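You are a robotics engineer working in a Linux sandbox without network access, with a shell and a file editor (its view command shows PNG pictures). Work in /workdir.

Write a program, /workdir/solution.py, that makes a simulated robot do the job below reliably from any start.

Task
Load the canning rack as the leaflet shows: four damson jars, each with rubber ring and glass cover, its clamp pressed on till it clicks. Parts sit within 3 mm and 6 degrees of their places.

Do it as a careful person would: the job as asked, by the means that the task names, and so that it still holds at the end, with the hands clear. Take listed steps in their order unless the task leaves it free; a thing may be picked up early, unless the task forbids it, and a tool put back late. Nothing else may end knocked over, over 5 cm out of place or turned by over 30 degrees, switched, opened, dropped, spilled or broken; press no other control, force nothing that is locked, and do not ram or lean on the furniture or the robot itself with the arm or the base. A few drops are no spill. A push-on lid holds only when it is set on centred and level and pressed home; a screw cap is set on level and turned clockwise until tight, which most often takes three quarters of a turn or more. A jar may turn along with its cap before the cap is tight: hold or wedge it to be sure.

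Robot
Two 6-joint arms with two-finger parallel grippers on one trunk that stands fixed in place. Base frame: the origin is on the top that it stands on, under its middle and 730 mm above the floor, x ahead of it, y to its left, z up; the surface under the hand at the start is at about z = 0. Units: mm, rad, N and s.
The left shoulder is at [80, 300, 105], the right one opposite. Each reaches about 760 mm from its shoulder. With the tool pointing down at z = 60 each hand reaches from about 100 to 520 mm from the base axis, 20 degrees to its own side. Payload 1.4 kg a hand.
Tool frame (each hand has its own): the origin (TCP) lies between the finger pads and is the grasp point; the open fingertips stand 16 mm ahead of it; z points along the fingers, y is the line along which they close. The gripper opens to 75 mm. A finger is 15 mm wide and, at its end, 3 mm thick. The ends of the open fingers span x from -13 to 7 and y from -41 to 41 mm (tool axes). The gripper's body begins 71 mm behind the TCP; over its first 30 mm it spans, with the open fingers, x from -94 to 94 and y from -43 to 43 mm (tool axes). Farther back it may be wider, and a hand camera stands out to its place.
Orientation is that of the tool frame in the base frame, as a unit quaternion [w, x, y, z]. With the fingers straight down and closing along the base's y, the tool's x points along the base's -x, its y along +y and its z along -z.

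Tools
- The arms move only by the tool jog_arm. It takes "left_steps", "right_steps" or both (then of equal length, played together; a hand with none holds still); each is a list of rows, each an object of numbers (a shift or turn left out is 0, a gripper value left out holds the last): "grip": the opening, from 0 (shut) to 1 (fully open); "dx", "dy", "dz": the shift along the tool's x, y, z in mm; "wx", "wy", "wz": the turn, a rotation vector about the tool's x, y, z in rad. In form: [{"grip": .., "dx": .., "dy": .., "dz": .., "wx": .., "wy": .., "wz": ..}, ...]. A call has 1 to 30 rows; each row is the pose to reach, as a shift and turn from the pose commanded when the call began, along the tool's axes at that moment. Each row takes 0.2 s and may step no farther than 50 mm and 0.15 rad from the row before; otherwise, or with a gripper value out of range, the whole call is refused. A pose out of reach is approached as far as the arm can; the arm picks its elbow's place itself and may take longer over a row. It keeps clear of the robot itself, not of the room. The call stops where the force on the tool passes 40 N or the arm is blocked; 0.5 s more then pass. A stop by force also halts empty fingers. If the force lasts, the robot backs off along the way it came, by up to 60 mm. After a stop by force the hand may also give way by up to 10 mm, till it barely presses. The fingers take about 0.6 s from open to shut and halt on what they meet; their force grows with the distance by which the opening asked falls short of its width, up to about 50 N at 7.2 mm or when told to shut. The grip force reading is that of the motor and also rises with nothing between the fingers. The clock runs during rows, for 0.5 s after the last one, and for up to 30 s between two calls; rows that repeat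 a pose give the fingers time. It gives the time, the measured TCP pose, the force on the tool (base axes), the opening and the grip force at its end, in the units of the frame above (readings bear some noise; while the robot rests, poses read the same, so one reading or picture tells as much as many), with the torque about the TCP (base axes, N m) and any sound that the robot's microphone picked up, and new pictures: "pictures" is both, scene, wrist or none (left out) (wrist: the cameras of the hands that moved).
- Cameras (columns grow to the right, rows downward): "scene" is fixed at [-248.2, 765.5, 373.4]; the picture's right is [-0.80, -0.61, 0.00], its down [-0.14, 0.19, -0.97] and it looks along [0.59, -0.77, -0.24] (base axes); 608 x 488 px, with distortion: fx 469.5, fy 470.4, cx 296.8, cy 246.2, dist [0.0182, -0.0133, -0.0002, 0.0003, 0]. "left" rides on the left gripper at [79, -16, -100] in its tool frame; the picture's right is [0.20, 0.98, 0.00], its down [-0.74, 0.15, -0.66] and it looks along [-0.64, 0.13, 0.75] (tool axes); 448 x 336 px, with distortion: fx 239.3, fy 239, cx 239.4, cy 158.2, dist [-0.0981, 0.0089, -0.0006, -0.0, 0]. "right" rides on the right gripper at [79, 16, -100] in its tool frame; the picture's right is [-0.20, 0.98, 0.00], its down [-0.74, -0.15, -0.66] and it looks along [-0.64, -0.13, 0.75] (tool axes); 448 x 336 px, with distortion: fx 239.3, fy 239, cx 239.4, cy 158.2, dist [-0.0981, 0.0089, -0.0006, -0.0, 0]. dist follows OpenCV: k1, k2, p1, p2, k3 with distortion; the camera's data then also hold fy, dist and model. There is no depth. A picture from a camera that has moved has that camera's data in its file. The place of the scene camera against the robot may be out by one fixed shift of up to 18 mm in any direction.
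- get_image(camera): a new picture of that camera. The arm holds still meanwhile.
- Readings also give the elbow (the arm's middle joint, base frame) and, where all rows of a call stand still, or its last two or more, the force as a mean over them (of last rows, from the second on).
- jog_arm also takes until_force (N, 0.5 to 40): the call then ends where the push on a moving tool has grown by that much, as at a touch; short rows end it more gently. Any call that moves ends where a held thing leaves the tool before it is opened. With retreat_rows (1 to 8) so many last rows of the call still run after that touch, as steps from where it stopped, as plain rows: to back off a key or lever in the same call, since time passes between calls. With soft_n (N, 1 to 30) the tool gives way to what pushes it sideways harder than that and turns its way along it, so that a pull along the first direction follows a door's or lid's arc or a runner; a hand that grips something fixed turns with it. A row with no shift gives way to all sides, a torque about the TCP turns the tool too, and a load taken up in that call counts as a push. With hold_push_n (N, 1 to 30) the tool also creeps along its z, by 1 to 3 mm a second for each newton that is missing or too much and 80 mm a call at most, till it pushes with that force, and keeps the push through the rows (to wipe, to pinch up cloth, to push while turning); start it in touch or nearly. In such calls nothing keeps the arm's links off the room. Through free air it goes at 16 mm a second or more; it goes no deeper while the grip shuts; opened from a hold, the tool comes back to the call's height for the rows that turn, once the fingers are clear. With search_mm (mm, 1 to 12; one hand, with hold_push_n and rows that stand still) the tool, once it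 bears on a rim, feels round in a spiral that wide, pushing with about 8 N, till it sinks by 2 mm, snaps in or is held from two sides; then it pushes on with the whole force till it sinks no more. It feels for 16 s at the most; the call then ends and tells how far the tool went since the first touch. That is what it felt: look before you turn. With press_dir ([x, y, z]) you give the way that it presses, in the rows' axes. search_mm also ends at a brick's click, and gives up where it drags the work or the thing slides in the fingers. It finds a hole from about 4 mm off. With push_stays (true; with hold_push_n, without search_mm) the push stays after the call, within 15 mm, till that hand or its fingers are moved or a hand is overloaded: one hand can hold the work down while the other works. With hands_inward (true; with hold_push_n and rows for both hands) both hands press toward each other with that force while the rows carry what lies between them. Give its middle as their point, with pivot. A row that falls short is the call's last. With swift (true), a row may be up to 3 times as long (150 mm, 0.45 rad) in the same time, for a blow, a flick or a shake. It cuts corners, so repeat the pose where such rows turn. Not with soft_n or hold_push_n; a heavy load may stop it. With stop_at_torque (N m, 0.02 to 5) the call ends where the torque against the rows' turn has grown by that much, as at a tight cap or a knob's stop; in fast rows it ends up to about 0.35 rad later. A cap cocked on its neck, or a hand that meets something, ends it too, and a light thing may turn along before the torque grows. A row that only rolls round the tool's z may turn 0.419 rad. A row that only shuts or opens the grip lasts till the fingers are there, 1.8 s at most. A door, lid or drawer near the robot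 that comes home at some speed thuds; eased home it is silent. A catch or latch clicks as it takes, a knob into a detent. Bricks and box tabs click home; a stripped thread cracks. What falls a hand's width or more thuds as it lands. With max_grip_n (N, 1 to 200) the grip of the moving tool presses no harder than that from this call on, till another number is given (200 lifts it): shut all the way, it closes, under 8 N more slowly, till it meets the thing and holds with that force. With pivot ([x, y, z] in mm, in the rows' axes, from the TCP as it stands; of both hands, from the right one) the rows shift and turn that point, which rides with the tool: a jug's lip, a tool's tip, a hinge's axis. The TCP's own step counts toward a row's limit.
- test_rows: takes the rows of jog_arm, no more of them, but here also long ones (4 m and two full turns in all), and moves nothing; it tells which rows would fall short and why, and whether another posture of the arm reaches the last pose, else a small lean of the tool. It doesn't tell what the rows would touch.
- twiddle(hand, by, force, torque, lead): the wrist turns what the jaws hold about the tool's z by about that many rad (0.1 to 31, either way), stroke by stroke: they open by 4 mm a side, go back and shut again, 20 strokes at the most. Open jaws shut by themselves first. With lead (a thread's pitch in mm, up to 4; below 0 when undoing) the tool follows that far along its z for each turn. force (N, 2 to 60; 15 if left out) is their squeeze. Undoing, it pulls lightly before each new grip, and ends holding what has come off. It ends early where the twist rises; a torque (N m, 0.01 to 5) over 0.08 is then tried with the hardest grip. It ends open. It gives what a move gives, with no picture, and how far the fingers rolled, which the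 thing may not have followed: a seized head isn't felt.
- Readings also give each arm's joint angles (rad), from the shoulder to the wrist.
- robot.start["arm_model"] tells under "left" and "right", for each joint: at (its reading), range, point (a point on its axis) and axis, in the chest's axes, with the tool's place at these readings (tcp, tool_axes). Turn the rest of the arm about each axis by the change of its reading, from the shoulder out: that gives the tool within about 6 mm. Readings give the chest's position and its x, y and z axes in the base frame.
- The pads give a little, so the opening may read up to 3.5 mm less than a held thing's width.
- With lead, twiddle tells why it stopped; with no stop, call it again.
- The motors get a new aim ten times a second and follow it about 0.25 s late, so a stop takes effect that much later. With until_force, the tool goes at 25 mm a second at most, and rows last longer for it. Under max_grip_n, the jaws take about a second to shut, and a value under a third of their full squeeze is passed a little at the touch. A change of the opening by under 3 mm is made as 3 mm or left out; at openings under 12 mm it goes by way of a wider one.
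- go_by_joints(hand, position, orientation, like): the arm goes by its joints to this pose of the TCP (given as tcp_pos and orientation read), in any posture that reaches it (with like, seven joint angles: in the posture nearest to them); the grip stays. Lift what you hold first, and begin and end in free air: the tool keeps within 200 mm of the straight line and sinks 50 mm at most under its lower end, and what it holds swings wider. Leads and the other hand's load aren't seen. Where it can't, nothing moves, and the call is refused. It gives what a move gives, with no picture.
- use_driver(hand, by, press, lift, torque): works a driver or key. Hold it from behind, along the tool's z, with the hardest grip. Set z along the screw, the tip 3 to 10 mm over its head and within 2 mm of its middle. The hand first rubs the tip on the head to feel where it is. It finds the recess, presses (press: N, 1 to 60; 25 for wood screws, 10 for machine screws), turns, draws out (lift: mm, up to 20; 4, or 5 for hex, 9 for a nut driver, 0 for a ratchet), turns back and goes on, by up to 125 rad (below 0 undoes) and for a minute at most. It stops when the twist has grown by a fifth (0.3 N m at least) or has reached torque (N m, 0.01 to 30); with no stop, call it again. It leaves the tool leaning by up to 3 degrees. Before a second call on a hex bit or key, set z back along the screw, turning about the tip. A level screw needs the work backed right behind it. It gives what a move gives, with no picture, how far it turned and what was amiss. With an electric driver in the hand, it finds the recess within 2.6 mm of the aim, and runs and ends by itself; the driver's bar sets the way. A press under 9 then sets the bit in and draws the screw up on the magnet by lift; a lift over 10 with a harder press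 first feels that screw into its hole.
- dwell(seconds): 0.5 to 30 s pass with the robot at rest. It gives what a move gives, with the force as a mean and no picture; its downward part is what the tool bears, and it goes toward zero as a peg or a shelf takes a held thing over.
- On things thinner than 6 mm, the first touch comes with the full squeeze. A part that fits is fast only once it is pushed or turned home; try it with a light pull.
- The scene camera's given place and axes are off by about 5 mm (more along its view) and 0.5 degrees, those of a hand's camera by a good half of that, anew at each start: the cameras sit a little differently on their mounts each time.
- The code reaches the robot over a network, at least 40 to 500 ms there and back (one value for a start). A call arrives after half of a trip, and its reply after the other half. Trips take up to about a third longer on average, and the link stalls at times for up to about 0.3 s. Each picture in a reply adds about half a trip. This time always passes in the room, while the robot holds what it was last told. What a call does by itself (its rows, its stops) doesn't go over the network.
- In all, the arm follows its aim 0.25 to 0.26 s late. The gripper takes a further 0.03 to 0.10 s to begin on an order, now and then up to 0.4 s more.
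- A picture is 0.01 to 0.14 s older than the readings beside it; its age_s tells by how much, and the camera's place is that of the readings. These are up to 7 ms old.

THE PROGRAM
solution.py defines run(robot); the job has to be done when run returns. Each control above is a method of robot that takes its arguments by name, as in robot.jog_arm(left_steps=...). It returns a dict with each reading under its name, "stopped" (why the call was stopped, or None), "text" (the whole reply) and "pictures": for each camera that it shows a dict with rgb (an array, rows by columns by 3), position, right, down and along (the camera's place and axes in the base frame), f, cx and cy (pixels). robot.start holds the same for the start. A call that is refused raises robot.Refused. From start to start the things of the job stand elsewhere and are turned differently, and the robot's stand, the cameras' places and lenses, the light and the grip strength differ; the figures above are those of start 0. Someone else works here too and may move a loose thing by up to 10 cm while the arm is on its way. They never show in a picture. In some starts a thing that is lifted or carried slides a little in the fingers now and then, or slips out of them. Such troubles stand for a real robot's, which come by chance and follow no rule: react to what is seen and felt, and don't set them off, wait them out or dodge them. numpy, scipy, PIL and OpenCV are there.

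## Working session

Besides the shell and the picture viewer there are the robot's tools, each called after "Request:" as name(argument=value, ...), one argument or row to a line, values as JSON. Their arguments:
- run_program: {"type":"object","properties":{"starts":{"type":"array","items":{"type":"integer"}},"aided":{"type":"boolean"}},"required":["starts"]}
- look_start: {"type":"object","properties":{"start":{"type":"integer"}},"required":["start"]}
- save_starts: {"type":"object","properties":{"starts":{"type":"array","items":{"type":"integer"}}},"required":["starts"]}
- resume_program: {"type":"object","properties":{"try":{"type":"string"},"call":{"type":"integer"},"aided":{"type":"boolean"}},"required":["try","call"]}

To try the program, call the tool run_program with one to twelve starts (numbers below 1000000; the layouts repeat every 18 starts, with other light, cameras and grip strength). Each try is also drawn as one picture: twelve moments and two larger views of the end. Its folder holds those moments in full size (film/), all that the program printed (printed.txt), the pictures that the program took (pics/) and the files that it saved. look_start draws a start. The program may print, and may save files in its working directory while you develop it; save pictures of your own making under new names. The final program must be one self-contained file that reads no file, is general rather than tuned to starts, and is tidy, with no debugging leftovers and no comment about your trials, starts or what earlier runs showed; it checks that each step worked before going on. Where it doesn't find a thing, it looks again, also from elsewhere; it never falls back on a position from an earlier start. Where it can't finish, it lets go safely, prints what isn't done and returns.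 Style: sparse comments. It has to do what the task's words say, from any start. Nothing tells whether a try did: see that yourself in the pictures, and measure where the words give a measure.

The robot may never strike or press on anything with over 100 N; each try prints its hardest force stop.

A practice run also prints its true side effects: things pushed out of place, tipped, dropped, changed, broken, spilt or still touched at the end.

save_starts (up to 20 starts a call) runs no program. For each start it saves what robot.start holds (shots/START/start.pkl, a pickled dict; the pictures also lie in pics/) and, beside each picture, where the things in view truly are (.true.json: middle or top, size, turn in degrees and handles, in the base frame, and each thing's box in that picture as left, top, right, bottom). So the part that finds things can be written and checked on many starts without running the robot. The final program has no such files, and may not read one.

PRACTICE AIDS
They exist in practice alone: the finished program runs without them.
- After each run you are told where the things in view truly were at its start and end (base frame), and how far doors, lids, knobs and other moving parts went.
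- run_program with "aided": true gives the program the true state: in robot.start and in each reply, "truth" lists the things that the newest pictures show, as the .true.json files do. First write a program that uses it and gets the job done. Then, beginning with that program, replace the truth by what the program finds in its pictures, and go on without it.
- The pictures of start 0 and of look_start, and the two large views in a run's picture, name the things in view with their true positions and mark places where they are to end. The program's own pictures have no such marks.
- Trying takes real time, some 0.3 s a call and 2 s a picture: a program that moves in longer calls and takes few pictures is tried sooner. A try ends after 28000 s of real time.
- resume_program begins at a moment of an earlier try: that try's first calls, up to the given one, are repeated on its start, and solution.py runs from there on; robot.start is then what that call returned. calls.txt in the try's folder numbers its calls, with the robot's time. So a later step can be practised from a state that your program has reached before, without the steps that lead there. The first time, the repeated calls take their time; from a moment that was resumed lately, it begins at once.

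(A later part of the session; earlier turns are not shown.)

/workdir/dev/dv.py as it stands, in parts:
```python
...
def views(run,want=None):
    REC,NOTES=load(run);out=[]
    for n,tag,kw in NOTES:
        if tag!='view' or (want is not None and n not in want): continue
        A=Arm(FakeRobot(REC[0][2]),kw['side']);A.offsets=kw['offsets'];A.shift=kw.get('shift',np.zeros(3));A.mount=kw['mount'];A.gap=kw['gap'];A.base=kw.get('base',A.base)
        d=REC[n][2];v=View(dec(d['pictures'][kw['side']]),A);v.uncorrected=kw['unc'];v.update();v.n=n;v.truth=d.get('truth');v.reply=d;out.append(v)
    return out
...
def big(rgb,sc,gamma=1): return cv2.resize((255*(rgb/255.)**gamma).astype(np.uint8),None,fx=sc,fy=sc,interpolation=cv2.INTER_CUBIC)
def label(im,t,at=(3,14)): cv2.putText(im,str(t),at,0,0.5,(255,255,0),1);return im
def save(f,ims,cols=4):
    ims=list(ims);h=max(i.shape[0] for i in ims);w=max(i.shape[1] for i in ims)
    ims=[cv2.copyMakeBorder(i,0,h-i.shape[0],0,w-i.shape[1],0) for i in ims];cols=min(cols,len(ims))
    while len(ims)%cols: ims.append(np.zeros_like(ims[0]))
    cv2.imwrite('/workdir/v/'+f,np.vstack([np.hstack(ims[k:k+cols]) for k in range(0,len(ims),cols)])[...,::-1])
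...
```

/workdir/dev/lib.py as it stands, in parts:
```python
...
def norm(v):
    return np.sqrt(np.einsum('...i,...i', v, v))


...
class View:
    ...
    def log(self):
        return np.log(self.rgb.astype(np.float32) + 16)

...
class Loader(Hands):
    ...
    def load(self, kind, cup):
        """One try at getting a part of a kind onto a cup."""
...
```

```bash
cd /workdir && sed -n '241,275p' runs/034_start68/out.txt | grep -v KEPT | sed 's/  */ /g' | cut -c1-170; cat dev/calls.py; python3 dev/calls.py 034_start68 1110 1136 'glass jar cover' | cut -c1-220
```

```text
[1100] --- clamp [257.75 214.48 28.5 ] right hold 4 lean 24.0 stop None
[1104] locate clamp 0.78 moved [-0.13 -1.05 0.05] to [257.62 213.43 35.55]
[1112] shut 62.9 off [-1.14 0.5 -0.61] [ 0.17 -0.24 -0.33] TRUE [257.0, 213.0, 29.0] t0 y150.0
[1116] in hand 0.72 [0.62 0.09 1. ] [ 0.18 0.22 -0.33] gap 62.9 at [430.5 -2.85 135.29] TRUE [428.0, -2.0, 135.0] t1 y90.0
[1116] cover seen 280 -0.73
[1121] in hand 0.74 [-0.46 -0.02 -0.55] [-0.01 -0.78 -0.01] gap 62.9 at [ 494.72 -190.46 48. ] TRUE [492.0, -189.0, 48.0] t1 y90.0
[1124] entry True [-0.54 -0.2 -1.51] want [ 498.87 -189.85 35.5 ] TRUE [496.0, -188.0, 31.0] t1 y90.0
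[1125] down [-0.69 -0.23 0.46] [-1.5 -0.2 0.6] TRUE [496.0, -189.0, 29.0] t1 y90.0
[1135] inspect clamp 3 0.43 0.14 [ 496.25 -189.87 28.88] 0.01 TRUE [495.0, -189.0, 29.0] t0 y90.0
[1135] TROUBLE Trouble('the cover is not on the jar')
[1149] check cover [-3.88 -8.61 -1.45] 4.57 0.19 TRUE [377.0, -35.0, 24.0] t180 y-80.0
[1149] TROUBLE Missing('the cover is not in its place')
[1155] inspect cover 3 0.11 0.1 [428.52 6.32 98.75] 18.3 TRUE [429.0, 103.0, 90.0] t0 y-134.0
[1161] inspect cover 6 0.08 0.07 [429.07 6.76 97.42] 17.38 TRUE [429.0, 103.0, 90.0] t0 y-134.0
[1161] GONE cover [430.95 -2.64 90.5 ]
[1251] found cover 0.29 [377.66 -34.81 23.53] 0.0
[1258] inspect cover 3 0.31 0.3 [377.96 -35.43 30.7 ] 11.57 TRUE [377.0, -35.0, 24.0] t180 y-80.0
[1265] inspect cover 6 0.31 0.26 [378.81 -33.29 23.69] 0.0 TRUE [377.0, -35.0, 24.0] t180 y-80.0
[1271] check ring [1.34 0.21 0.45] 1.21 0.78 TRUE [431.0, -3.0, 83.0] t0 y-108.0
[1281] inspect cover 4 0.28 0.23 [378.4 -34.36 23.69] 0.0 TRUE [377.0, -35.0, 24.0] t180 y-80.0
[1289] inspect cover 8 0.32 0.25 [378.26 -34.33 23.93] 0.0 TRUE [377.0, -35.0, 24.0] t180 y-80.0
[1296] inspect cover 3 0.32 0.29 [377.96 -34.89 31.71] 12.59 TRUE [377.0, -35.0, 24.0] t180 y-80.0
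[1302] inspect cover 6 0.27 0.25 [378.88 -34.17 23.9 ] 0.0 TRUE [377.0, -35.0, 24.0] t180 y-80.0
[1302] GONE cover [378.26 -34.33 23.93]
[1391] TROUBLE Trouble('no way to take the cover there')
[1543] found cover 0.38 [378.49 -34.96 23.53] 0.0
[1549] inspect cover 3 0.32 0.26 [378.19 -34.61 23.74] 0.0 TRUE [377.0, -35.0, 24.0] t180 y-80.0
[1555] inspect cover 6 0.34 0.31 [378.31 -34.95 24.08] 0.01 TRUE [377.0, -35.0, 24.0] t180 y-80.0
[1564] inspect cover 4 0.34 0.3 [378.58 -34.87 23.62] 0.0 TRUE [377.0, -35.0, 24.0] t180 y-80.0
[1572] inspect cover 3 0.28 0.28 [378.91 -33.68 30.24] 12.74 TRUE [377.0, -35.0, 24.0] t180 y-80.0
[1578] inspect cover 6 0.28 0.28 [378.92 -33.37 23.65] 0.0 TRUE [377.0, -35.0, 24.0] t180 y-80.0
[1578] GONE cover [378.58 -34.87 23.62]
import pickle,sys,re,numpy as np
R,N=pickle.load(open(f'/workdir/runs/{sys.argv[1]}/log.pkl','rb'))
name=sys.argv[4] if len(sys.argv)>4 else None
for i in range(int(sys.argv[2]),int(sys.argv[3])+1):
    n,kw,d=R[i];side='left' if 'left_steps' in kw or kw.get('camera')=='left' else 'right'
    st=kw.get(side+'_steps',[])
    s=f"{i} {n[:3]} {side[0]} r{len(st)} "+(f"g{st[0]['grip']*75:.0f} " if st and 'grip' in st[0] else '')
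    if side+'_tcp_pos' in d and n!='get_image': s+=f"{np.round(d[side+'_tcp_pos']).astype(int).tolist()} F{np.round(d[side+'_force']).astype(int).tolist()} gap {d[side+'_finger_gap']} "
    if d.get('stopped'): s+=' STOP '+d['stopped'][:150]
    s+=' '.join(re.findall('heard:.*',d['text']))
    if 'out of reach' in d['text']: s+=' OOR '+re.findall('.*out of reach.*',d['text'])[0][:220]
    if name and d.get('truth') and side+'_tcp_pos' in d:
        L=[t for t in d['truth'] if name in t['name']]
        if L: t=min(L,key=lambda t:np.linalg.norm(np.array(t['centre'])-d[side+'_tcp_pos']));s+=f" {t['centre']} t{t['tilt']}"
    print(s)
1110 jog r r5 [256, 208, 44] F[2, 5, 1] gap 74.6  [326.0, 102.0, 90.0] t0
1111 jog r r2 [257, 207, 44] F[2, 4, 1] gap 74.6  [326.0, 102.0, 90.0] t0
1112 jog r r3 g0 [258, 207, 44] F[1, 3, 1] gap 62.9  [326.0, 102.0, 90.0] t0
1113 jog r r8 [260, 206, 78] F[-2, -2, -1] gap 62.9  [326.0, 102.0, 90.0] t0
1114 jog r r16 [429, -4, 149] F[0, -1, -1] gap 62.9  [324.0, -3.0, 90.0] t0
1115 jog r r2 [428, -8, 143] F[-3, -2, -3] gap 62.9  [324.0, -3.0, 90.0] t0
1116 get r r0 
1117 jog r r8 [426, -9, 159] F[-4, -4, -3] gap 62.9  [324.0, -3.0, 90.0] t0
1118 jog r r12 [500, -188, 63] F[0, 0, 2] gap 62.9  [377.0, -35.0, 24.0] t180
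1119 jog r r2 [493, -191, 52] F[0, 0, 1] gap 62.9  [377.0, -35.0, 24.0] t180
1120 jog r r2 [490, -192, 54] F[-3, -1, -1] gap 62.9  [377.0, -35.0, 24.0] t180
1121 get r r0 
1122 jog r r7 [494, -189, 38] F[4, 1, 0] gap 62.9  [377.0, -35.0, 24.0] t180
1123 jog r r2 [497, -189, 38] F[1, 1, 0] gap 62.9  [377.0, -35.0, 24.0] t180
1124 jog r r2 [495, -191, 37] F[2, 1, -2] gap 62.9  [377.0, -35.0, 24.0] t180
1125 jog r r3 [494, -191, 35] F[-2, 0, 1] gap 62.9  [377.0, -35.0, 24.0] t180
1126 jog r r3 g75 [494, -191, 35] F[-2, -1, 1] gap 74.9  [377.0, -35.0, 24.0] t180
1127 jog r r8 [493, -192, 74] F[1, 1, -2] gap 74.9  [377.0, -35.0, 24.0] t180
1128 jog r r9 [494, -196, 108] F[5, 1, 0] gap 74.9  [377.0, -35.0, 24.0] t180
1129 get r r0 
1130 jog r r21 [491, -186, 90] F[-3, -3, -1] gap 74.9  [377.0, -35.0, 24.0] t180
1131 get r r0 
1132 jog r r29 [235, -590, 293] F[2, -2, 3] gap 74.9  [324.0, -3.0, 90.0] t0
1133 jog l r30 [489, -179, 139] F[-4, 5, -1] gap 74.9  [377.0, -35.0, 24.0] t180
1134 jog l r3 [475, -196, 135] F[-4, 5, -1] gap 74.9  [377.0, -35.0, 24.0] t180
1135 get l r0 
1136 jog l r18 [424, -20, 164] F[1, -2, 0] gap 74.9  [324.0, -3.0, 90.0] t0
```

```bash
cd /workdir && cat > dev/trace.py <<'EOF'
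"""trace.py RUN name x y lo hi : changes in the truth of things near a place"""
import pickle,sys,re,numpy as np
R,N=pickle.load(open(f'/workdir/runs/{sys.argv[1]}/log.pkl','rb'));p=np.array(sys.argv[3:5],float);last=None
for i in range(int(sys.argv[5]),int(sys.argv[6])+1):
    n,kw,d=R[i];L=[(t['centre'],t['tilt']) for t in d.get('truth') or [] if sys.argv[2] in t['name'] and np.linalg.norm(np.array(t['centre'])[:2]-p)<80]
    h=re.findall('heard:.*',d['text'])
    if (L and L!=last) or h or d.get('stopped'): print(i,n,L,h,d.get('stopped'));last=L or last
    elif L: seen=i
    if L and n=='get_image': print(i,end=' ')
EOF
python3 dev/trace.py 034_start68 'jar cover' 430 -3 900 1120
```

```text
900 get_image [([431.0, -3.0, 90.0], 0)] [] None
900 904 908 910 912 914 916 918 921 930 934 945 947 949 951 953 955 959 971 974 981 983 986 989 991 993 996 1011 1022 1031 1033 1041 1043 1049 jog_arm [([431.0, -3.0, 90.0], 0)] ['heard: snap'] None
1050 jog_arm [([377.0, -35.0, 24.0], 180)] [] None
1051 1053 1058 1062 1064 1067 1077 1084 1093 1104 1116 
```

```bash
cd /workdir && python3 dev/calls.py 034_start68 1040 1056 | cut -c1-200; python3 - <<'EOF'
import sys;sys.path.insert(0,'dev')
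from dv import *
R,N=load('034_start68')
for i in (1043,1047,1048,1049,1050,1051,1053):
    print(i,R[i][2]['time_s'],[(t['name'][:9],t['centre'],t['tilt']) for t in R[i][2].get('truth') or [] if t['centre'][2]>20 and 360<t['centre'][0]<440 and -50<t['centre'][1]<120 and 'rack' not in t['name']])
V=views('034_start68',{1043,1051,1053,1116})
save('a.png',[label(big(v.rgb,1.5),v.n) for v in V],2)
EOF
```

```text
1040 jog l r8 [428, 92, 108] F[4, -2, 2] gap 62.9 
1041 get l r0 
1042 jog l r6 [427, 91, 120] F[-1, 0, -1] gap 62.9 
1043 get l r0 
1044 jog l r2 [427, 92, 119] F[-1, 0, -1] gap 62.9 
1045 jog l r2 [427, 91, 118] F[-3, 2, -1] gap 62.9 
1046 jog l r6 [428, 91, 106] F[1, 0, 2] gap 62.9 
1047 jog l r6 [428, 89, 103] F[0, -1, 12] gap 62.9 
1048 jog l r3 [428, 90, 107] F[-2, 1, 2] gap 62.9 
1049 jog l r6 [427, 90, 100] F[-1, 2, 20] gap 62.9 heard: snap
1050 jog l r3 [428, 90, 106] F[2, -2, 1] gap 62.9 
1051 get l r0 
1052 jog l r6 [427, 92, 112] F[-4, 2, -6] gap 62.9 
1053 get l r0 
1054 jog l r6 [427, 90, 106] F[4, -3, 2] gap 62.9 
1055 jog l r3 g75 [429, 89, 106] F[3, 0, 1] gap 74.9 
1056 jog l r10 [430, 92, 155] F[-3, 2, -3] gap 74.9 Traceback (most recent call last):
  File "<stdin>", line 5, in <module>
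KeyError: 'time_s'
```

```bash
cd /workdir && python3 - <<'EOF'
import sys;sys.path.insert(0,'dev')
from dv import *
R,N=load('034_start68')
for i in (1043,1047,1048,1049,1050,1051,1053):
    print(i,R[i][2]['text'][:14].replace('\n',' '),[(t['name'][:9],t['centre'],t['tilt']) for t in R[i][2].get('truth') or [] if t['centre'][2]>20 and 360<t['centre'][0]<440 and -50<t['centre'][1]<120 and 'rack' not in t['name']])
V=views('034_start68',{1043,1051,1062,1116})
save('a.png',[label(big(v.rgb,1.5),v.n) for v in V],2)
EOF
```

```text
1043 taken [('rubber se', [429.0, 102.0, 83.0], 0), ('rubber se', [430.0, -3.0, 83.0], 0), ('glass jar', [428.0, 102.0, 90.0], 0), ('damson ja', [430.0, -3.0, 53.0], 0), ('glass jar', [431.0, -3.0, 90.0], 0), ('damson ja', [429.0, 102.0, 53.0], 0), ('spring cl', [429.0, 102.0, 102.0], 1)]
1047 time_s: 1978.2 [('rubber se', [430.0, 102.0, 83.0], 0), ('rubber se', [430.0, -3.0, 83.0], 0), ('glass jar', [429.0, 102.0, 90.0], 0), ('damson ja', [430.0, -3.0, 53.0], 0), ('glass jar', [431.0, -3.0, 90.0], 0), ('damson ja', [430.0, 102.0, 53.0], 0), ('spring cl', [430.0, 101.0, 89.0], 0)]
1048 time_s: 1979.4 [('rubber se', [430.0, 102.0, 83.0], 0), ('rubber se', [430.0, -3.0, 83.0], 0), ('glass jar', [429.0, 102.0, 90.0], 0), ('damson ja', [430.0, -3.0, 53.0], 0), ('glass jar', [431.0, -3.0, 90.0], 0), ('damson ja', [430.0, 102.0, 53.0], 0), ('spring cl', [430.0, 101.0, 90.0], 0)]
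1049 time_s: 1981.1 [('rubber se', [430.0, 102.0, 83.0], 0), ('rubber se', [430.0, -3.0, 83.0], 0), ('glass jar', [429.0, 102.0, 90.0], 0), ('damson ja', [430.0, -3.0, 53.0], 0), ('glass jar', [431.0, -3.0, 90.0], 0), ('damson ja', [430.0, 102.0, 53.0], 0), ('spring cl', [430.0, 102.0, 88.0], 0)]
1050 time_s: 1982.3 [('rubber se', [430.0, 102.0, 83.0], 0), ('rubber se', [431.0, -3.0, 83.0], 0), ('glass jar', [429.0, 102.0, 90.0], 0), ('damson ja', [430.0, -3.0, 53.0], 0), ('glass jar', [377.0, -35.0, 24.0], 180), ('damson ja', [430.0, 102.0, 53.0], 0), ('spring cl', [430.0, 102.0, 88.0], 0)]
1051 taken [('rubber se', [430.0, 102.0, 83.0], 0), ('rubber se', [431.0, -3.0, 83.0], 0), ('glass jar', [429.0, 102.0, 90.0], 0), ('damson ja', [430.0, -3.0, 53.0], 0), ('glass jar', [377.0, -35.0, 24.0], 180), ('damson ja', [430.0, 102.0, 53.0], 0), ('spring cl', [430.0, 102.0, 88.0], 0)]
1053 taken [('rubber se', [429.0, 103.0, 90.0], 1), ('rubber se', [431.0, -3.0, 83.0], 0), ('glass jar', [428.0, 103.0, 97.0], 1), ('damson ja', [430.0, -3.0, 53.0], 0), ('glass jar', [377.0, -35.0, 24.0], 180), ('damson ja', [428.0, 103.0, 60.0], 1), ('spring cl', [429.0, 102.0, 95.0], 1)]
```

View /workdir/v/a.png

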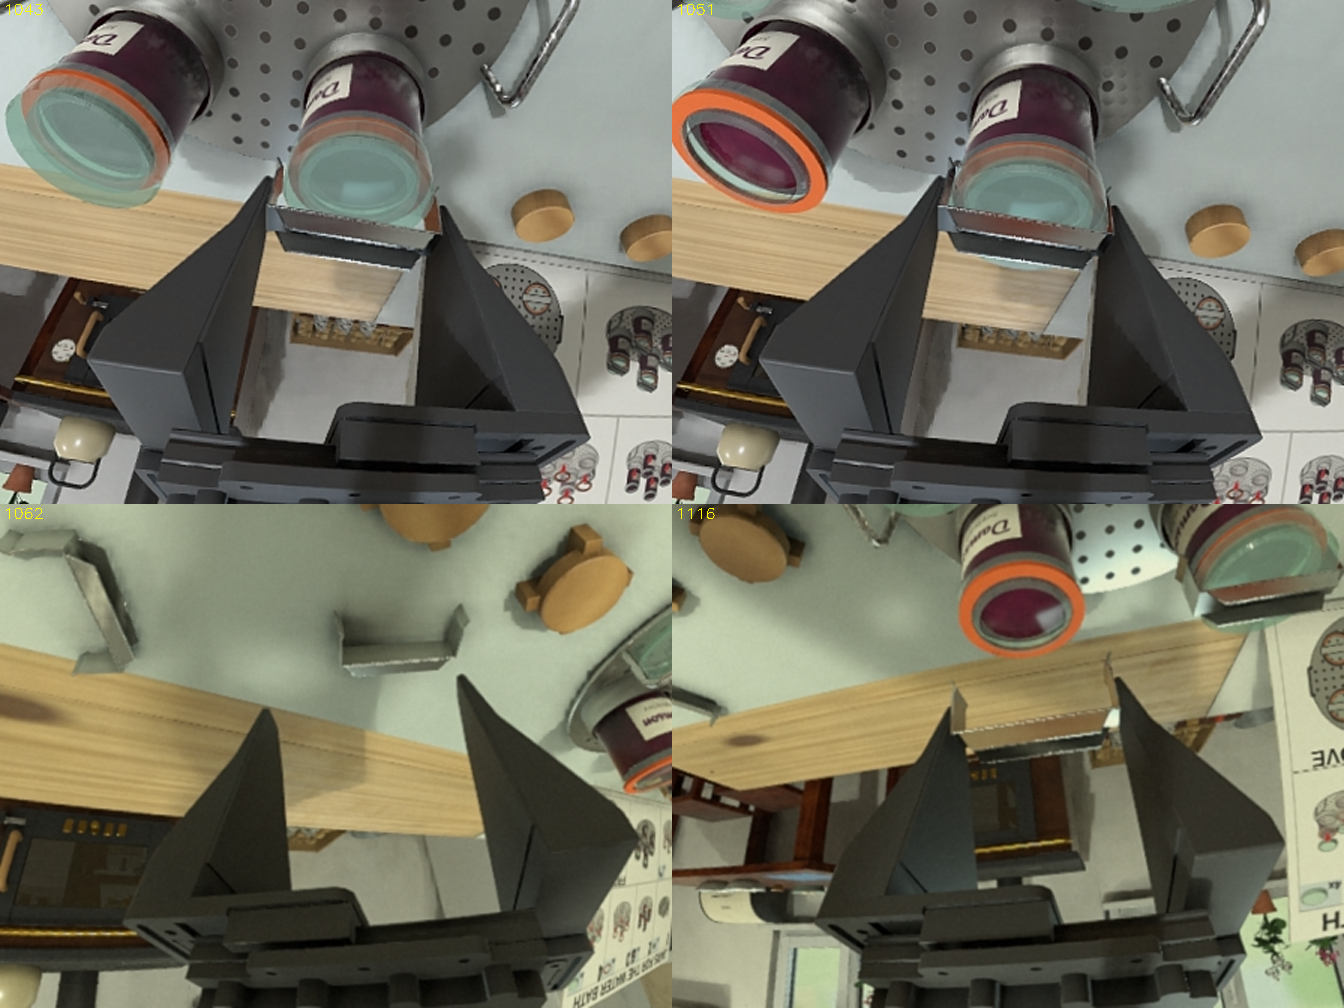

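```bash
cd /workdir && cp solution.py /tmp/sol_034.py && python3 - <<'EOF'
import pickle
R,N=pickle.load(open('runs/034_start68/log.pkl','rb'))
rows=R[1050][1]
open('solution.py','w').write(f'''
ROWS={rows!r}
def show(tag,d):
    print(tag,d['left_force'],[(t['centre'],t['tilt']) for t in d.get('truth') or [] if t['name']=='glass jar cover'])
def run(robot):
    show('start',robot.start)
    for k in range(2):
        robot.dwell(seconds=2.);show('dwell',robot.jog_arm(right_steps=[{{}}],pictures='scene'))
    show('release',robot.jog_arm(pictures='scene',**ROWS))
    robot.dwell(seconds=2.);show('dwell',robot.jog_arm(right_steps=[{{}}],pictures='scene'))
''')
print(rows)
EOF
sed -n '1049,1052p' runs/034_start68/calls.txt | cut -c1-200
```

```text
{'left_steps': [{'dx': -16.963306099800207, 'dy': -8.11864578175964, 'dz': -30.605221436374542, 'wx': 0.06024116807316589, 'wy': -0.09186769477363468, 'wz': -0.008490263874037087}, {'dx': -31.65719198353389, 'dy': -14.614766131361634, 'dz': -63.7359656092129, 'wx': 0.12040309672973688, 'wy': -0.18382071883508574, 'wz': -0.016564966009888174}, {'dx': -31.65719198353389, 'dy': -14.614766131361634, 'dz': -63.7359656092129, 'wx': 0.12040309672973688, 'wy': -0.18382071883508574, 'wz': -0.016564966009888174}]}
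1049 1981.1 s jog_arm
1050 1982.3 s jog_arm
1051 1982.4 s get_image
1052 1984.2 s jog_arm
```

Request:
resume_program(
  try="034_start68",
  call=1049,
  aided=true,
)

```text
start 68: the program ran to its end; ended at 1992 s after 7 calls; force stops 0; side effects: jr clamp2 is still touched; picture: runs/035_start68/film.png
truly, at the start (base frame, mm): damson jar middle [148.0, 444.0, 28.0], turned 82.0 degrees; rubber sealing ring middle [292.0, -140.0, 27.0], turned -90.0 degrees; glass jar cover middle [292.0, 445.0, 29.0], turned -90.0 degrees; damson jar middle [147.0, 241.0, 28.0], turned 84.0 degrees; rubber sealing ring middle [292.0, -235.0, 27.0], turned -90.0 degrees; glass jar cover middle [392.0, 445.0, 29.0], turned -90.0 degrees; damson jar middle [473.0, 500.0, 47.0], turned 2.0 degrees; rubber sealing ring middle [392.0, -140.0, 27.0], turned -90.0 degrees; glass jar cover middle [492.0, 345.0, 29.0], turned -90.0 degrees; damson jar middle [404.0, 361.0, 47.0], turned 22.0 degrees; rubber sealing ring middle [392.0, -235.0, 27.0], turned -90.0 degrees; glass jar cover middle [492.0, 245.0, 29.0], turned -90.0 degrees; spring clamp middle [192.0, -239.0, 14.0], turned 110.0 degrees; spring clamp middle [374.0, -420.0, 15.0], turned 2.0 degrees; spring clamp middle [501.0, -337.0, 19.0], turned -156.0 degrees; spring clamp middle [461.0, -199.0, 19.0], turned 120.0 degrees
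truly, at the end (base frame, mm): damson jar middle [323.0, -2.0, 53.0], turned -147.0 degrees; rubber sealing ring middle [430.0, 102.0, 83.0], turned -26.0 degrees; glass jar cover middle [326.0, 102.0, 90.0], turned -120.0 degrees; damson jar middle [326.0, 101.0, 53.0], turned -128.0 degrees; rubber sealing ring middle [431.0, -3.0, 83.0], turned -108.0 degrees; glass jar cover middle [429.0, 102.0, 90.0], turned -135.0 degrees; damson jar middle [430.0, -3.0, 53.0], turned -57.0 degrees; rubber sealing ring middle [324.0, -2.0, 83.0], turned 27.0 degrees; glass jar cover middle [378.0, -36.0, 24.0], turned -80.0 degrees; damson jar middle [430.0, 102.0, 53.0], turned -22.0 degrees; rubber sealing ring middle [326.0, 102.0, 83.0], turned 26.0 degrees; glass jar cover middle [324.0, -3.0, 90.0], turned -135.0 degrees; spring clamp middle [191.0, -239.0, 14.0], turned 109.0 degrees; spring clamp middle [430.0, 102.0, 88.0], turned 90.0 degrees; spring clamp middle [501.0, -337.0, 19.0], turned -156.0 degrees; spring clamp middle [461.0, -199.0, 19.0], turned 120.0 degrees
start [-1.0, 0.7, 18.7] [([326.0, 102.0, 90.0], 0), ([429.0, 102.0, 90.0], 0), ([431.0, -3.0, 90.0], 0), ([326.0, -3.0, 90.0], 0)]
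dwell [-0.9, 0.7, 19.3] [([326.0, 102.0, 90.0], 0), ([429.0, 102.0, 90.0], 0), ([378.0, -36.0, 24.0], 180), ([324.0, -3.0, 90.0], 0)]
dwell [-0.7, 1.1, 19.7] [([326.0, 102.0, 90.0], 0), ([429.0, 102.0, 90.0], 0), ([378.0, -36.0, 24.0], 180), ([324.0, -3.0, 90.0], 0)]
release [1.1, -0.5, 0.0] [([326.0, 102.0, 90.0], 0), ([429.0, 102.0, 90.0], 0), ([378.0, -36.0, 24.0], 180), ([324.0, -3.0, 90.0], 0)]
dwell [1.3, -0.4, -0.8] [([326.0, 102.0, 90.0], 0), ([429.0, 102.0, 90.0], 0), ([378.0, -36.0, 24.0], 180), ([324.0, -3.0, 90.0], 0)]
```

```bash
cd /workdir && cat > dev/jumps.py <<'EOF'
"""jumps.py RUNNO..: things that were at rest and turn up elsewhere without having been held"""
import pickle,sys,re,glob,numpy as np
K=('damson jar','rubber sealing ring','glass jar cover','spring clamp')
for d in sorted(sum([glob.glob(f'/workdir/runs/{r}_start*') for r in sys.argv[1:]],[])):
    try: R,N=pickle.load(open(d+'/log.pkl','rb'))
    except Exception: continue
    prev=[];tcp={}
    for i,(n,kw,r) in enumerate(R):
        old=dict(tcp)
        for s in('left','right'):
            if s+'_tcp_pos' in r: tcp[s]=np.array(r[s+'_tcp_pos'])
        cur=[t for t in r.get('truth') or [] if t['name'] in K]
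        if n=='jog_arm' and prev:
            for k in K:
                a=[t for t in prev if t['name']==k];b=[t for t in cur if t['name']==k]
                if len(a)!=len(b): continue
                for x,y in zip(a,b):
                    p,q=np.array(x['centre']),np.array(y['centre'])
                    far=min(np.linalg.norm(p-t) for t in old.values())
                    if np.linalg.norm(p-q)>9 and far>50 and not any(np.linalg.norm(p-z['centre'])<4 for z in b):
                        side='left' if 'left_steps' in kw else 'right'
                        print(d[14:],i,k[-5:],p.astype(int),'t',x['tilt'],'->',q.astype(int),'t',y['tilt'],'tcp',old[side].round(),tcp[side].round(),re.findall('heard:.*',r['text']+R[i-1][2]['text']))
        if cur: prev=cur
EOF
python3 dev/jumps.py 031 033 034 | cut -c1-190
```

```text
031_start5 246 n jar [404 239  47] t 0 -> [393 294  47] t 0 tcp [456. 130. 137.] [393. 196. 118.] []
031_start5 248 n jar [392 297  47] t 0 -> [387 321  47] t 0 tcp [393. 196. 118.] [411. 193. 108.] []
031_start5 301 n jar [412 -49  86] t 2 -> [419 -54  71] t 0 tcp [420. -75. 129.] [424. -76. 116.] []
031_start5 319 n jar [416 -50 103] t 0 -> [414 -47  91] t 2 tcp [421. -75. 147.] [422. -70. 134.] []
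031_start5 340 n jar [416 -54 108] t 1 -> [414 -52  91] t 2 tcp [415. -77. 152.] [420. -75. 135.] []
031_start5 343 n jar [416 -49  88] t 3 -> [420 -55  71] t 0 tcp [420. -72. 132.] [419. -75. 117.] []
031_start5 359 n jar [417 -53 103] t 0 -> [411 -51 137] t 0 tcp [415. -75. 148.] [415. -74. 183.] []
031_start5 360 n jar [411 -51 137] t 0 -> [408 231  63] t 2 tcp [415. -74. 183.] [410. 228. 104.] []
031_start5 461 n jar [ 240 -103   66] t 1 -> [ 241 -107   51] t 1 tcp [ 219. -129.  106.] [ 223. -131.   91.] []
031_start5 1158 cover [395 -48  47] t 82 -> [375 -48  42] t 134 tcp [426. -57.  92.] [428. -56.  95.] []
031_start5 2145 n jar [428  52  53] t 0 -> [432  42  57] t 69 tcp [293. 199.  67.] [ 255. -562.  300.] []
031_start5 2145  ring [427  53  83] t 0 -> [439  14  67] t 69 tcp [293. 199.  67.] [ 255. -562.  300.] []
031_start5 2145 cover [427  53  90] t 0 -> [440   8  70] t 69 tcp [293. 199.  67.] [ 255. -562.  300.] []
031_start5 2145 clamp [428  52  88] t 0 -> [440  10  70] t 69 tcp [293. 199.  67.] [ 255. -562.  300.] []
031_start5 2451 clamp [ 554 -248   23] t 122 -> [ 570 -233   19] t 175 tcp [ 516. -224.   52.] [ 517. -227.   41.] []
033_start39 1809 clamp [319  47  88] t 0 -> [ 432 -304   29] t 0 tcp [ 433. -304.   29.] [ 433. -304.   28.] []
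033_start41 80 n jar [215 193  47] t 0 -> [282 159  47] t 0 tcp [140. 113. 156.] [342. 132. 181.] []
033_start46 230 n jar [403  15  50] t 9 -> [ 323 -150   69] t 13 tcp [399.  17. 100.] [ 324. -144.  116.] []
033_start46 285 n jar [ 362 -598   52] t 16 -> [ 371 -608   54] t 25 tcp [ 364. -606.  101.] [ 374. -618.  101.] []
033_start46 304 n jar [390  85  63] t 14 -> [393  90  56] t 13 tcp [387.  84. 114.] [389.  89. 105.] []
033_start47 111 n jar [392  -5  47] t 0 -> [328  18  47] t 0 tcp [222. 601. 302.] [392.  17. 129.] []
033_start48 594 clamp [ 476 -145   19] t 90 -> [ 476 -237   19] t 90 tcp [ 232. -599.  297.] [ 388. -140.   68.] []
033_start48 1418 n jar [430  -1  53] t 0 -> [425   2  86] t 1 tcp [424. -10. 106.] [420.  -6. 139.] []
033_start48 1419 n jar [425   2  86] t 1 -> [429  -1  96] t 1 tcp [420.  -6. 139.] [422. -11. 149.] []
033_start48 1421 n jar [428  -1  96] t 1 -> [429  -3  71] t 1 tcp [422. -11. 149.] [424. -13. 125.] []
033_start48 1424 n jar [430  -3  74] t 0 -> [430  -4  83] t 1 tcp [424. -13. 129.] [424. -12. 138.] []
033_start48 1431 n jar [430  -3  77] t 0 -> [430  -3  53] t 0 tcp [424. -12. 130.] [423. -13. 107.] []
033_start48 1445 n jar [430  -3  53] t 0 -> [429  -3  91] t 0 tcp [424. -13. 106.] [424. -10. 143.] []
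033_start48 1448 n jar [429  -5  99] t 1 -> [428  -5  71] t 0 tcp [422. -14. 151.] [424. -13. 126.] []
033_start48 1458 n jar [430  -4  79] t 1 -> [430  -3  53] t 1 tcp [423. -11. 132.] [422. -13. 107.] []
033_start48 1472 n jar [428  -2  53] t 0 -> [428  -2  97] t 1 tcp [422. -11. 106.] [422.  -9. 149.] []
033_start48 1473 n jar [428  -2  97] t 1 -> [427  -2 130] t 1 tcp [422.  -9. 149.] [422.  -9. 183.] []
033_start48 1474 n jar [427  -2 130] t 1 -> [399 254  51] t 12 tcp [422.  -9. 183.] [402. 258.  97.] []
033_start48 1474 n jar [430 101  53] t 0 -> [428 111  58] t 73 tcp [422.  -9. 183.] [402. 258.  97.] []
033_start48 1474  ring [430 101  83] t 0 -> [425 140  66] t 73 tcp [422.  -9. 183.] [402. 258.  97.] []
033_start48 1474 cover [429 101  90] t 0 -> [424 147  68] t 73 tcp [422.  -9. 183.] [402. 258.  97.] []
033_start48 1474 clamp [430 101  88] t 0 -> [423 145  68] t 73 tcp [422.  -9. 183.] [402. 258.  97.] []
033_start48 1565 n jar [304 334  40] t 88 -> [318 311  40] t 88 tcp [307. 335. 110.] [322. 336.  88.] []
033_start48 1565  ring [330 350  41] t 88 -> [344 326  41] t 88 tcp [307. 335. 110.] [322. 336.  88.] []
033_start48 1565 cover [336 353  41] t 89 -> [349 331  41] t 88 tcp [307. 335. 110.] [322. 336.  88.] []
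033_start48 1565 clamp [334 352  41] t 88 -> [348 329  41] t 88 tcp [307. 335. 110.] [322. 336.  88.] []
033_start48 1595 n jar [314 319  40] t 88 -> [309 335  44] t 95 tcp [287. 298. 105.] [283. 354.  91.] []
033_start48 1595  ring [340 335  40] t 88 -> [336 349  40] t 95 tcp [287. 298. 105.] [283. 354.  91.] []
033_start48 1595 cover [345 338  41] t 88 -> [341 353  41] t 95 tcp [287. 298. 105.] [283. 354.  91.] []
033_start48 1595 clamp [344 337  41] t 88 -> [340 351  40] t 95 tcp [287. 298. 105.] [283. 354.  91.] []
033_start48 1597 n jar [309 335  43] t 95 -> [349 307  45] t 98 tcp [283. 354.  91.] [312. 324.  77.] []
033_start48 1597  ring [336 348  40] t 95 -> [358 279  41] t 98 tcp [283. 354.  91.] [312. 324.  77.] []
033_start48 1597 cover [341 352  41] t 95 -> [361 272  41] t 98 tcp [283. 354.  91.] [312. 324.  77.] []
033_start48 1597 clamp [340 351  40] t 95 -> [360 274  41] t 98 tcp [283. 354.  91.] [312. 324.  77.] []
033_start48 1603 n jar [347 312  40] t 88 -> [350 338  40] t 88 tcp [338. 275.  84.] [278. 360.  90.] []
033_start48 1609 n jar [350 338  40] t 88 -> [360 342  40] t 88 tcp [293. 362.  87.] [311. 313.  86.] []
033_start48 1609  ring [360 310  40] t 88 -> [372 313  40] t 88 tcp [293. 362.  87.] [311. 313.  86.] []
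033_start48 1609 cover [363 304  41] t 88 -> [373 307  41] t 88 tcp [293. 362.  87.] [311. 313.  86.] []
033_start48 1609 clamp [362 305  41] t 88 -> [373 309  41] t 88 tcp [293. 362.  87.] [311. 313.  86.] []
033_start48 1699 n jar [360 342  40] t 88 -> [348 341  40] t 88 tcp [420. 304.  93.] [360. 352.  76.] []
033_start48 1699  ring [371 313  40] t 88 -> [357 312  40] t 88 tcp [420. 304.  93.] [360. 352.  76.] []
033_start48 1699 cover [373 307  41] t 88 -> [359 305  41] t 88 tcp [420. 304.  93.] [360. 352.  76.] []
033_start48 1699 clamp [373 309  41] t 88 -> [359 307  41] t 88 tcp [420. 304.  93.] [360. 352.  76.] []
033_start48 1713 n jar [340 334  40] t 88 -> [369 332  40] t 88 tcp [319. 396.  83.] [331. 306.  96.] []
033_start48 1713 cover [365 306  41] t 88 -> [361 296  41] t 88 tcp [319. 396.  83.] [331. 306.  96.] []
033_start48 1713 clamp [363 307  41] t 88 -> [362 298  41] t 88 tcp [319. 396.  83.] [331. 306.  96.] []
033_start48 2168 n jar [364 324  51] t 108 -> [351 331  40] t 88 tcp [397. 268.  69.] [399. 273.  88.] []
033_start48 2183 n jar [343 345  40] t 88 -> [309 389  40] t 88 tcp [377. 279.  82.] [329. 331.  72.] []
033_start48 2183  ring [353 316  40] t 88 -> [319 360  40] t 88 tcp [377. 279.  82.] [329. 331.  72.] []
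033_start48 2183 cover [355 309  41] t 88 -> [321 354  41] t 88 tcp [377. 279.  82.] [329. 331.  72.] []
033_start48 2183 clamp [354 311  41] t 88 -> [320 356  41] t 88 tcp [377. 279.  82.] [329. 331.  72.] []
033_start48 2219 n jar [305 392  40] t 88 -> [287 388  41] t 86 tcp [370. 348. 104.] [322. 357.  88.] []
033_start48 2219  ring [315 363  40] t 88 -> [292 358  43] t 86 tcp [370. 348. 104.] [322. 357.  88.] []
033_start48 2219 cover [318 357  41] t 88 -> [293 351  43] t 86 tcp [370. 348. 104.] [322. 357.  88.] []
033_start48 2219 clamp [317 358  41] t 88 -> [293 353  44] t 86 tcp [370. 348. 104.] [322. 357.  88.] []
033_start48 2221 n jar [287 387  41] t 86 -> [271 387  42] t 83 tcp [322. 357.  88.] [340. 346.  92.] []
033_start48 2221  ring [291 357  43] t 86 -> [267 357  45] t 83 tcp [322. 357.  88.] [340. 346.  92.] []
033_start48 2221 cover [292 351  43] t 86 -> [265 351  45] t 83 tcp [322. 357.  88.] [340. 346.  92.] []
033_start48 2221 clamp [292 352  44] t 86 -> [266 352  46] t 83 tcp [322. 357.  88.] [340. 346.  92.] []
033_start48 2241 n jar [271 387  42] t 83 -> [146 420  28] t 88 tcp [294. 332. 108.] [224. 365.  79.] []
033_start48 2241  ring [267 357  45] t 83 -> [136 391  29] t 88 tcp [294. 332. 108.] [224. 365.  79.] []
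033_start48 2241 cover [265 351  45] t 83 -> [133 385  29] t 88 tcp [294. 332. 108.] [224. 365.  79.] []
033_start48 2241 clamp [266 352  46] t 83 -> [134 387  29] t 88 tcp [294. 332. 108.] [224. 365.  79.] []
033_start50 538  ring [ 390 -246   27] t 30 -> [ 359 -274   23] t 15 tcp [ 392. -209.  135.] [ 378. -231.  106.] []
033_start50 540  ring [ 350 -282   14] t 2 -> [ 340 -290   13] t 0 tcp [ 236. -594.  296.] [ 236. -594.  296.] []
033_start50 1201 clamp [ 192 -239   14] t 77 -> [ 181 -242    7] t 90 tcp [426.  -7. 119.] [427.  -8. 101.] []
033_start51 178 clamp [ 223 -140   19] t 90 -> [ 256 -117   19] t 90 tcp [271. -47.  95.] [ 199. -112.   60.] []
033_start53 120 n jar [426 -42  73] t 3 -> [431 -46  97] t 2 tcp [428. -55. 124.] [431. -58. 149.] []
033_start53 121 n jar [431 -46  97] t 2 -> [429 -46  84] t 1 tcp [431. -58. 149.] [430. -59. 136.] []
033_start53 123 n jar [430 -47  84] t 1 -> [429 -47  66] t 1 tcp [430. -59. 136.] [428. -59. 118.] []
033_start53 138 n jar [429 -46  75] t 2 -> [428 -47  54] t 2 tcp [430. -56. 126.] [427. -59. 106.] []
033_start53 1130 n jar [ 430 -152   53] t 0 -> [ 497 -289   40] t 88 tcp [336. 107. 115.] [ 396. -487.   66.] []
033_start53 1130  ring [ 430 -153   83] t 0 -> [ 446 -334   13] t 180 tcp [336. 107. 115.] [ 396. -487.   66.] []
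033_start53 1130 cover [ 430 -153   90] t 0 -> [ 407 -256   29] t 154 tcp [336. 107. 115.] [ 396. -487.   66.] []
033_start53 1139 n jar [ 497 -289   40] t 88 -> [ 531 -238   39] t 86 tcp [ 346. -502.   44.] [ 475. -258.   42.] []
033_start53 1139 cover [ 407 -256   29] t 154 -> [ 409 -237   18] t 179 tcp [ 346. -502.   44.] [ 475. -258.   42.] []
033_start53 1140 n jar [ 531 -238   39] t 86 -> [ 548 -237   39] t 64 tcp [ 475. -258.   42.] [ 486. -254.   42.] []
033_start53 1258 n jar [ 459 -246   46] t 100 -> [ 452 -278   40] t 88 tcp [ 509. -293.  108.] [ 468. -238.   88.] []
033_start53 1258  ring [ 489 -246   40] t 100 -> [ 482 -271   40] t 88 tcp [ 509. -293.  108.] [ 468. -238.   88.] []
033_start53 1258 cover [ 496 -246   41] t 100 -> [ 488 -269   41] t 88 tcp [ 509. -293.  108.] [ 468. -238.   88.] []
033_start53 1258 clamp [ 494 -246   40] t 100 -> [ 486 -270   41] t 88 tcp [ 509. -293.  108.] [ 468. -238.   88.] []
033_start53 1266 clamp [ 486 -270   41] t 88 -> [ 491 -278   42] t 90 tcp [ 517. -261.   97.] [ 496. -250.   92.] []
033_start53 1268 n jar [ 456 -280   42] t 89 -> [ 588 -317   28] t 88 tcp [ 496. -250.   92.] [ 548. -506.  100.] []
033_start53 1268  ring [ 486 -279   41] t 90 -> [ 566 -338   29] t 88 tcp [ 496. -250.   92.] [ 548. -506.  100.] []
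033_start53 1268 cover [ 493 -278   41] t 90 -> [ 562 -343   29] t 88 tcp [ 496. -250.   92.] [ 548. -506.  100.] []
033_start53 1268 clamp [ 491 -278   42] t 89 -> [ 563 -341   29] t 88 tcp [ 496. -250.   92.] [ 548. -506.  100.] []
033_start53 1415  ring [ 449 -336   13] t 180 -> [ 446 -336   31] t 179 tcp [ 494. -371.   29.] [ 491. -372.   47.] []
033_start53 1416  ring [ 446 -336   31] t 179 -> [266 135  39] t 178 tcp [ 491. -372.   47.] [318. 101.  56.] []
033_start53 1419  ring [262 131  34] t 179 -> [266 133  21] t 179 tcp [314.  97.  50.] [321.  99.  36.] []
033_start53 2197 n jar [ 604 -326   28] t 88 -> [ 597 -315   28] t 88 tcp [ 596. -334.   90.] [ 611. -322.   75.] []
033_start53 2197  ring [ 582 -347   29] t 88 -> [ 574 -335   28] t 88 tcp [ 596. -334.   90.] [ 611. -322.   75.] []
033_start53 2197 cover [ 576 -352   29] t 88 -> [ 569 -340   29] t 88 tcp [ 596. -334.   90.] [ 611. -322.   75.] []
033_start53 2197 clamp [ 579 -351   29] t 88 -> [ 571 -339   29] t 88 tcp [ 596. -334.   90.] [ 611. -322.   75.] []
033_start53 2201 n jar [ 589 -316   28] t 88 -> [ 596 -300   28] t 88 tcp [ 599. -363.   86.] [ 580. -289.   70.] []
033_start53 2201  ring [ 573 -342   28] t 88 -> [ 576 -323   28] t 88 tcp [ 599. -363.   86.] [ 580. -289.   70.] []
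033_start53 2201 cover [ 569 -348   29] t 88 -> [ 572 -328   29] t 88 tcp [ 599. -363.   86.] [ 580. -289.   70.] []
033_start53 2201 clamp [ 571 -347   29] t 88 -> [ 574 -327   29] t 88 tcp [ 599. -363.   86.] [ 580. -289.   70.] []
033_start53 2839 n jar [ 596 -300   28] t 88 -> [ 614 -305   28] t 88 tcp [ 569. -328.   84.] [ 585. -303.   84.] []
033_start53 2839  ring [ 576 -323   28] t 88 -> [ 593 -326   28] t 88 tcp [ 569. -328.   84.] [ 585. -303.   84.] []
033_start53 2839 cover [ 572 -328   29] t 88 -> [ 588 -331   29] t 88 tcp [ 569. -328.   84.] [ 585. -303.   84.] []
033_start53 2839 clamp [ 574 -327   29] t 88 -> [ 589 -329   29] t 88 tcp [ 569. -328.   84.] [ 585. -303.   84.] []
033_start53 2850 n jar [ 614 -304   28] t 88 -> [ 624 -314   28] t 88 tcp [ 584. -276.  106.] [ 627. -303.   50.] []
033_start53 2850  ring [ 592 -326   28] t 88 -> [ 603 -335   28] t 88 tcp [ 584. -276.  106.] [ 627. -303.   50.] []
033_start53 2850 cover [ 588 -331   29] t 88 -> [ 598 -340   29] t 88 tcp [ 584. -276.  106.] [ 627. -303.   50.] []
033_start53 2850 clamp [ 588 -329   29] t 88 -> [ 600 -339   29] t 88 tcp [ 584. -276.  106.] [ 627. -303.   50.] []
033_start53 2852 cover [ 598 -340   29] t 88 -> [ 612 -350   34] t 84 tcp [ 627. -303.   50.] [ 629. -283.   76.] []
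033_start53 2854 n jar [ 637 -323   31] t 83 -> [ 600 -289   28] t 88 tcp [ 629. -283.   76.] [ 650. -367.  100.] []
033_start53 2854  ring [ 617 -345   34] t 83 -> [ 577 -309   28] t 88 tcp [ 629. -283.   76.] [ 650. -367.  100.] []
033_start53 2854 cover [ 612 -350   34] t 84 -> [ 573 -314   29] t 88 tcp [ 629. -283.   76.] [ 650. -367.  100.] []
033_start53 2854 clamp [ 614 -349   35] t 83 -> [ 574 -312   29] t 88 tcp [ 629. -283.   76.] [ 650. -367.  100.] []
033_start53 2856 n jar [ 554 -236   36] t 71 -> [ 554 -225   36] t 71 tcp [ 650. -367.  100.] [ 614. -307.   89.] []
033_start53 2856  ring [ 577 -309   28] t 88 -> [ 567 -299   33] t 85 tcp [ 650. -367.  100.] [ 614. -307.   89.] []
033_start53 2856 cover [ 573 -314   29] t 88 -> [ 561 -302   33] t 85 tcp [ 650. -367.  100.] [ 614. -307.   89.] []
033_start53 2856 clamp [ 574 -312   29] t 88 -> [ 563 -300   34] t 85 tcp [ 650. -367.  100.] [ 614. -307.   89.] []
033_start53 2858 n jar [ 595 -288   31] t 85 -> [ 604 -333   28] t 88 tcp [ 614. -307.   89.] [ 589. -302.   72.] []
033_start53 2858  ring [ 567 -299   33] t 85 -> [ 576 -344   28] t 88 tcp [ 614. -307.   89.] [ 589. -302.   72.] []
033_start53 2858 cover [ 561 -302   33] t 86 -> [ 570 -347   29] t 88 tcp [ 614. -307.   89.] [ 589. -302.   72.] []
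033_start53 2858 clamp [ 563 -301   34] t 85 -> [ 571 -346   29] t 88 tcp [ 614. -307.   89.] [ 589. -302.   72.] []
033_start53 2860 n jar [ 554 -225   36] t 71 -> [ 549 -234   38] t 84 tcp [ 589. -302.   72.] [ 633. -299.  100.] []
033_start53 2860 n jar [ 604 -333   28] t 88 -> [ 608 -343   28] t 88 tcp [ 589. -302.   72.] [ 633. -299.  100.] []
033_start53 2860  ring [ 576 -344   28] t 88 -> [ 580 -354   28] t 88 tcp [ 589. -302.   72.] [ 633. -299.  100.] []
033_start53 2860 cover [ 570 -347   29] t 88 -> [ 574 -358   29] t 88 tcp [ 589. -302.   72.] [ 633. -299.  100.] []
033_start53 2860 clamp [ 571 -346   29] t 88 -> [ 575 -356   29] t 88 tcp [ 589. -302.   72.] [ 633. -299.  100.] []
033_start53 2862 n jar [ 549 -234   38] t 84 -> [ 565 -276   34] t 76 tcp [ 633. -299.  100.] [ 530. -495.  101.] []
034_start68 137 clamp [ 374 -420   15] t 122 -> [ 326 -433    7] t 90 tcp [  89. -507.  104.] [ 460. -325.   89.] []
034_start68 1050 cover [431  -3  90] t 0 -> [377 -35  24] t 180 tcp [427.  90. 100.] [428.  90. 106.] ['heard: snap']
```

```bash
cd /workdir && python3 - <<'EOF'
import pickle
R,N=pickle.load(open('runs/034_start68/log.pkl','rb'))
rows=R[1049][1]['left_steps']
open('solution.py','w').write(f'''
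import numpy as np
ROWS={rows!r}
def show(tag,d):
    print(tag,d['left_force'],d['left_tcp_pos'],'snap' in d['text'],[(t['name'][:2],*map(int,t['centre']),t['tilt']) for t in d.get('truth') or [] if t['centre'][0]>360 and abs(t['centre'][1]+10)<50 and t['centre'][0]<440])
def run(robot):
    show('press',robot.jog_arm(left_steps=ROWS[:4],pictures='scene'))
    for k in range(2):
        show('still',robot.jog_arm(right_steps=[{{}}],pictures='scene'))
''')
EOF
```

```text
(no output)
```

Request:
resume_program(
  try="034_start68",
  call=1048,
  aided=true,
)

```text
start 68: the program ran to its end; ended at 1982 s after 3 calls; force stops 0; side effects: jr clamp2 is still touched; picture: runs/036_start68/film.png
truly, at the start (base frame, mm): damson jar middle [148.0, 444.0, 28.0], turned 82.0 degrees; rubber sealing ring middle [292.0, -140.0, 27.0], turned -90.0 degrees; glass jar cover middle [292.0, 445.0, 29.0], turned -90.0 degrees; damson jar middle [147.0, 241.0, 28.0], turned 84.0 degrees; rubber sealing ring middle [292.0, -235.0, 27.0], turned -90.0 degrees; glass jar cover middle [392.0, 445.0, 29.0], turned -90.0 degrees; damson jar middle [473.0, 500.0, 47.0], turned 2.0 degrees; rubber sealing ring middle [392.0, -140.0, 27.0], turned -90.0 degrees; glass jar cover middle [492.0, 345.0, 29.0], turned -90.0 degrees; damson jar middle [404.0, 361.0, 47.0], turned 22.0 degrees; rubber sealing ring middle [392.0, -235.0, 27.0], turned -90.0 degrees; glass jar cover middle [492.0, 245.0, 29.0], turned -90.0 degrees; spring clamp middle [192.0, -239.0, 14.0], turned 110.0 degrees; spring clamp middle [374.0, -420.0, 15.0], turned 2.0 degrees; spring clamp middle [501.0, -337.0, 19.0], turned -156.0 degrees; spring clamp middle [461.0, -199.0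, 19.0], turned 120.0 degrees
truly, at the end (base frame, mm): damson jar middle [326.0, -2.0, 53.0], turned -146.0 degrees; rubber sealing ring middle [430.0, 102.0, 83.0], turned -26.0 degrees; glass jar cover middle [326.0, 102.0, 90.0], turned -120.0 degrees; damson jar middle [326.0, 101.0, 53.0], turned -128.0 degrees; rubber sealing ring middle [430.0, -3.0, 83.0], turned -106.0 degrees; glass jar cover middle [429.0, 102.0, 90.0], turned -135.0 degrees; damson jar middle [430.0, -3.0, 53.0], turned -56.0 degrees; rubber sealing ring middle [326.0, -2.0, 83.0], turned 28.0 degrees; glass jar cover middle [431.0, -3.0, 90.0], turned -132.0 degrees; damson jar middle [430.0, 102.0, 53.0], turned -22.0 degrees; rubber sealing ring middle [326.0, 102.0, 83.0], turned 26.0 degrees; glass jar cover middle [326.0, -3.0, 90.0], turned -135.0 degrees; spring clamp middle [192.0, -239.0, 14.0], turned 109.0 degrees; spring clamp middle [430.0, 102.0, 88.0], turned 90.0 degrees; spring clamp middle [501.0, -337.0, 19.0], turned -156.0 degrees; spring clamp middle [461.0, -199.0, 19.0], turned 120.0 degrees
press [-0.2, 1.6, 18.1] [426.9, 89.4, 100.1] True [('ru', 430, -3, 83, 0), ('da', 430, -3, 53, 0), ('gl', 431, -3, 90, 0)]
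still [-1.3, 1.2, 19.5] [426.8, 89.5, 99.9] False [('ru', 430, -3, 83, 0), ('da', 430, -3, 53, 0), ('gl', 431, -3, 90, 0)]
still [0.2, 0.1, 18.4] [426.8, 89.5, 99.9] False [('ru', 430, -3, 83, 0), ('da', 430, -3, 53, 0), ('gl', 431, -3, 90, 0)]
```

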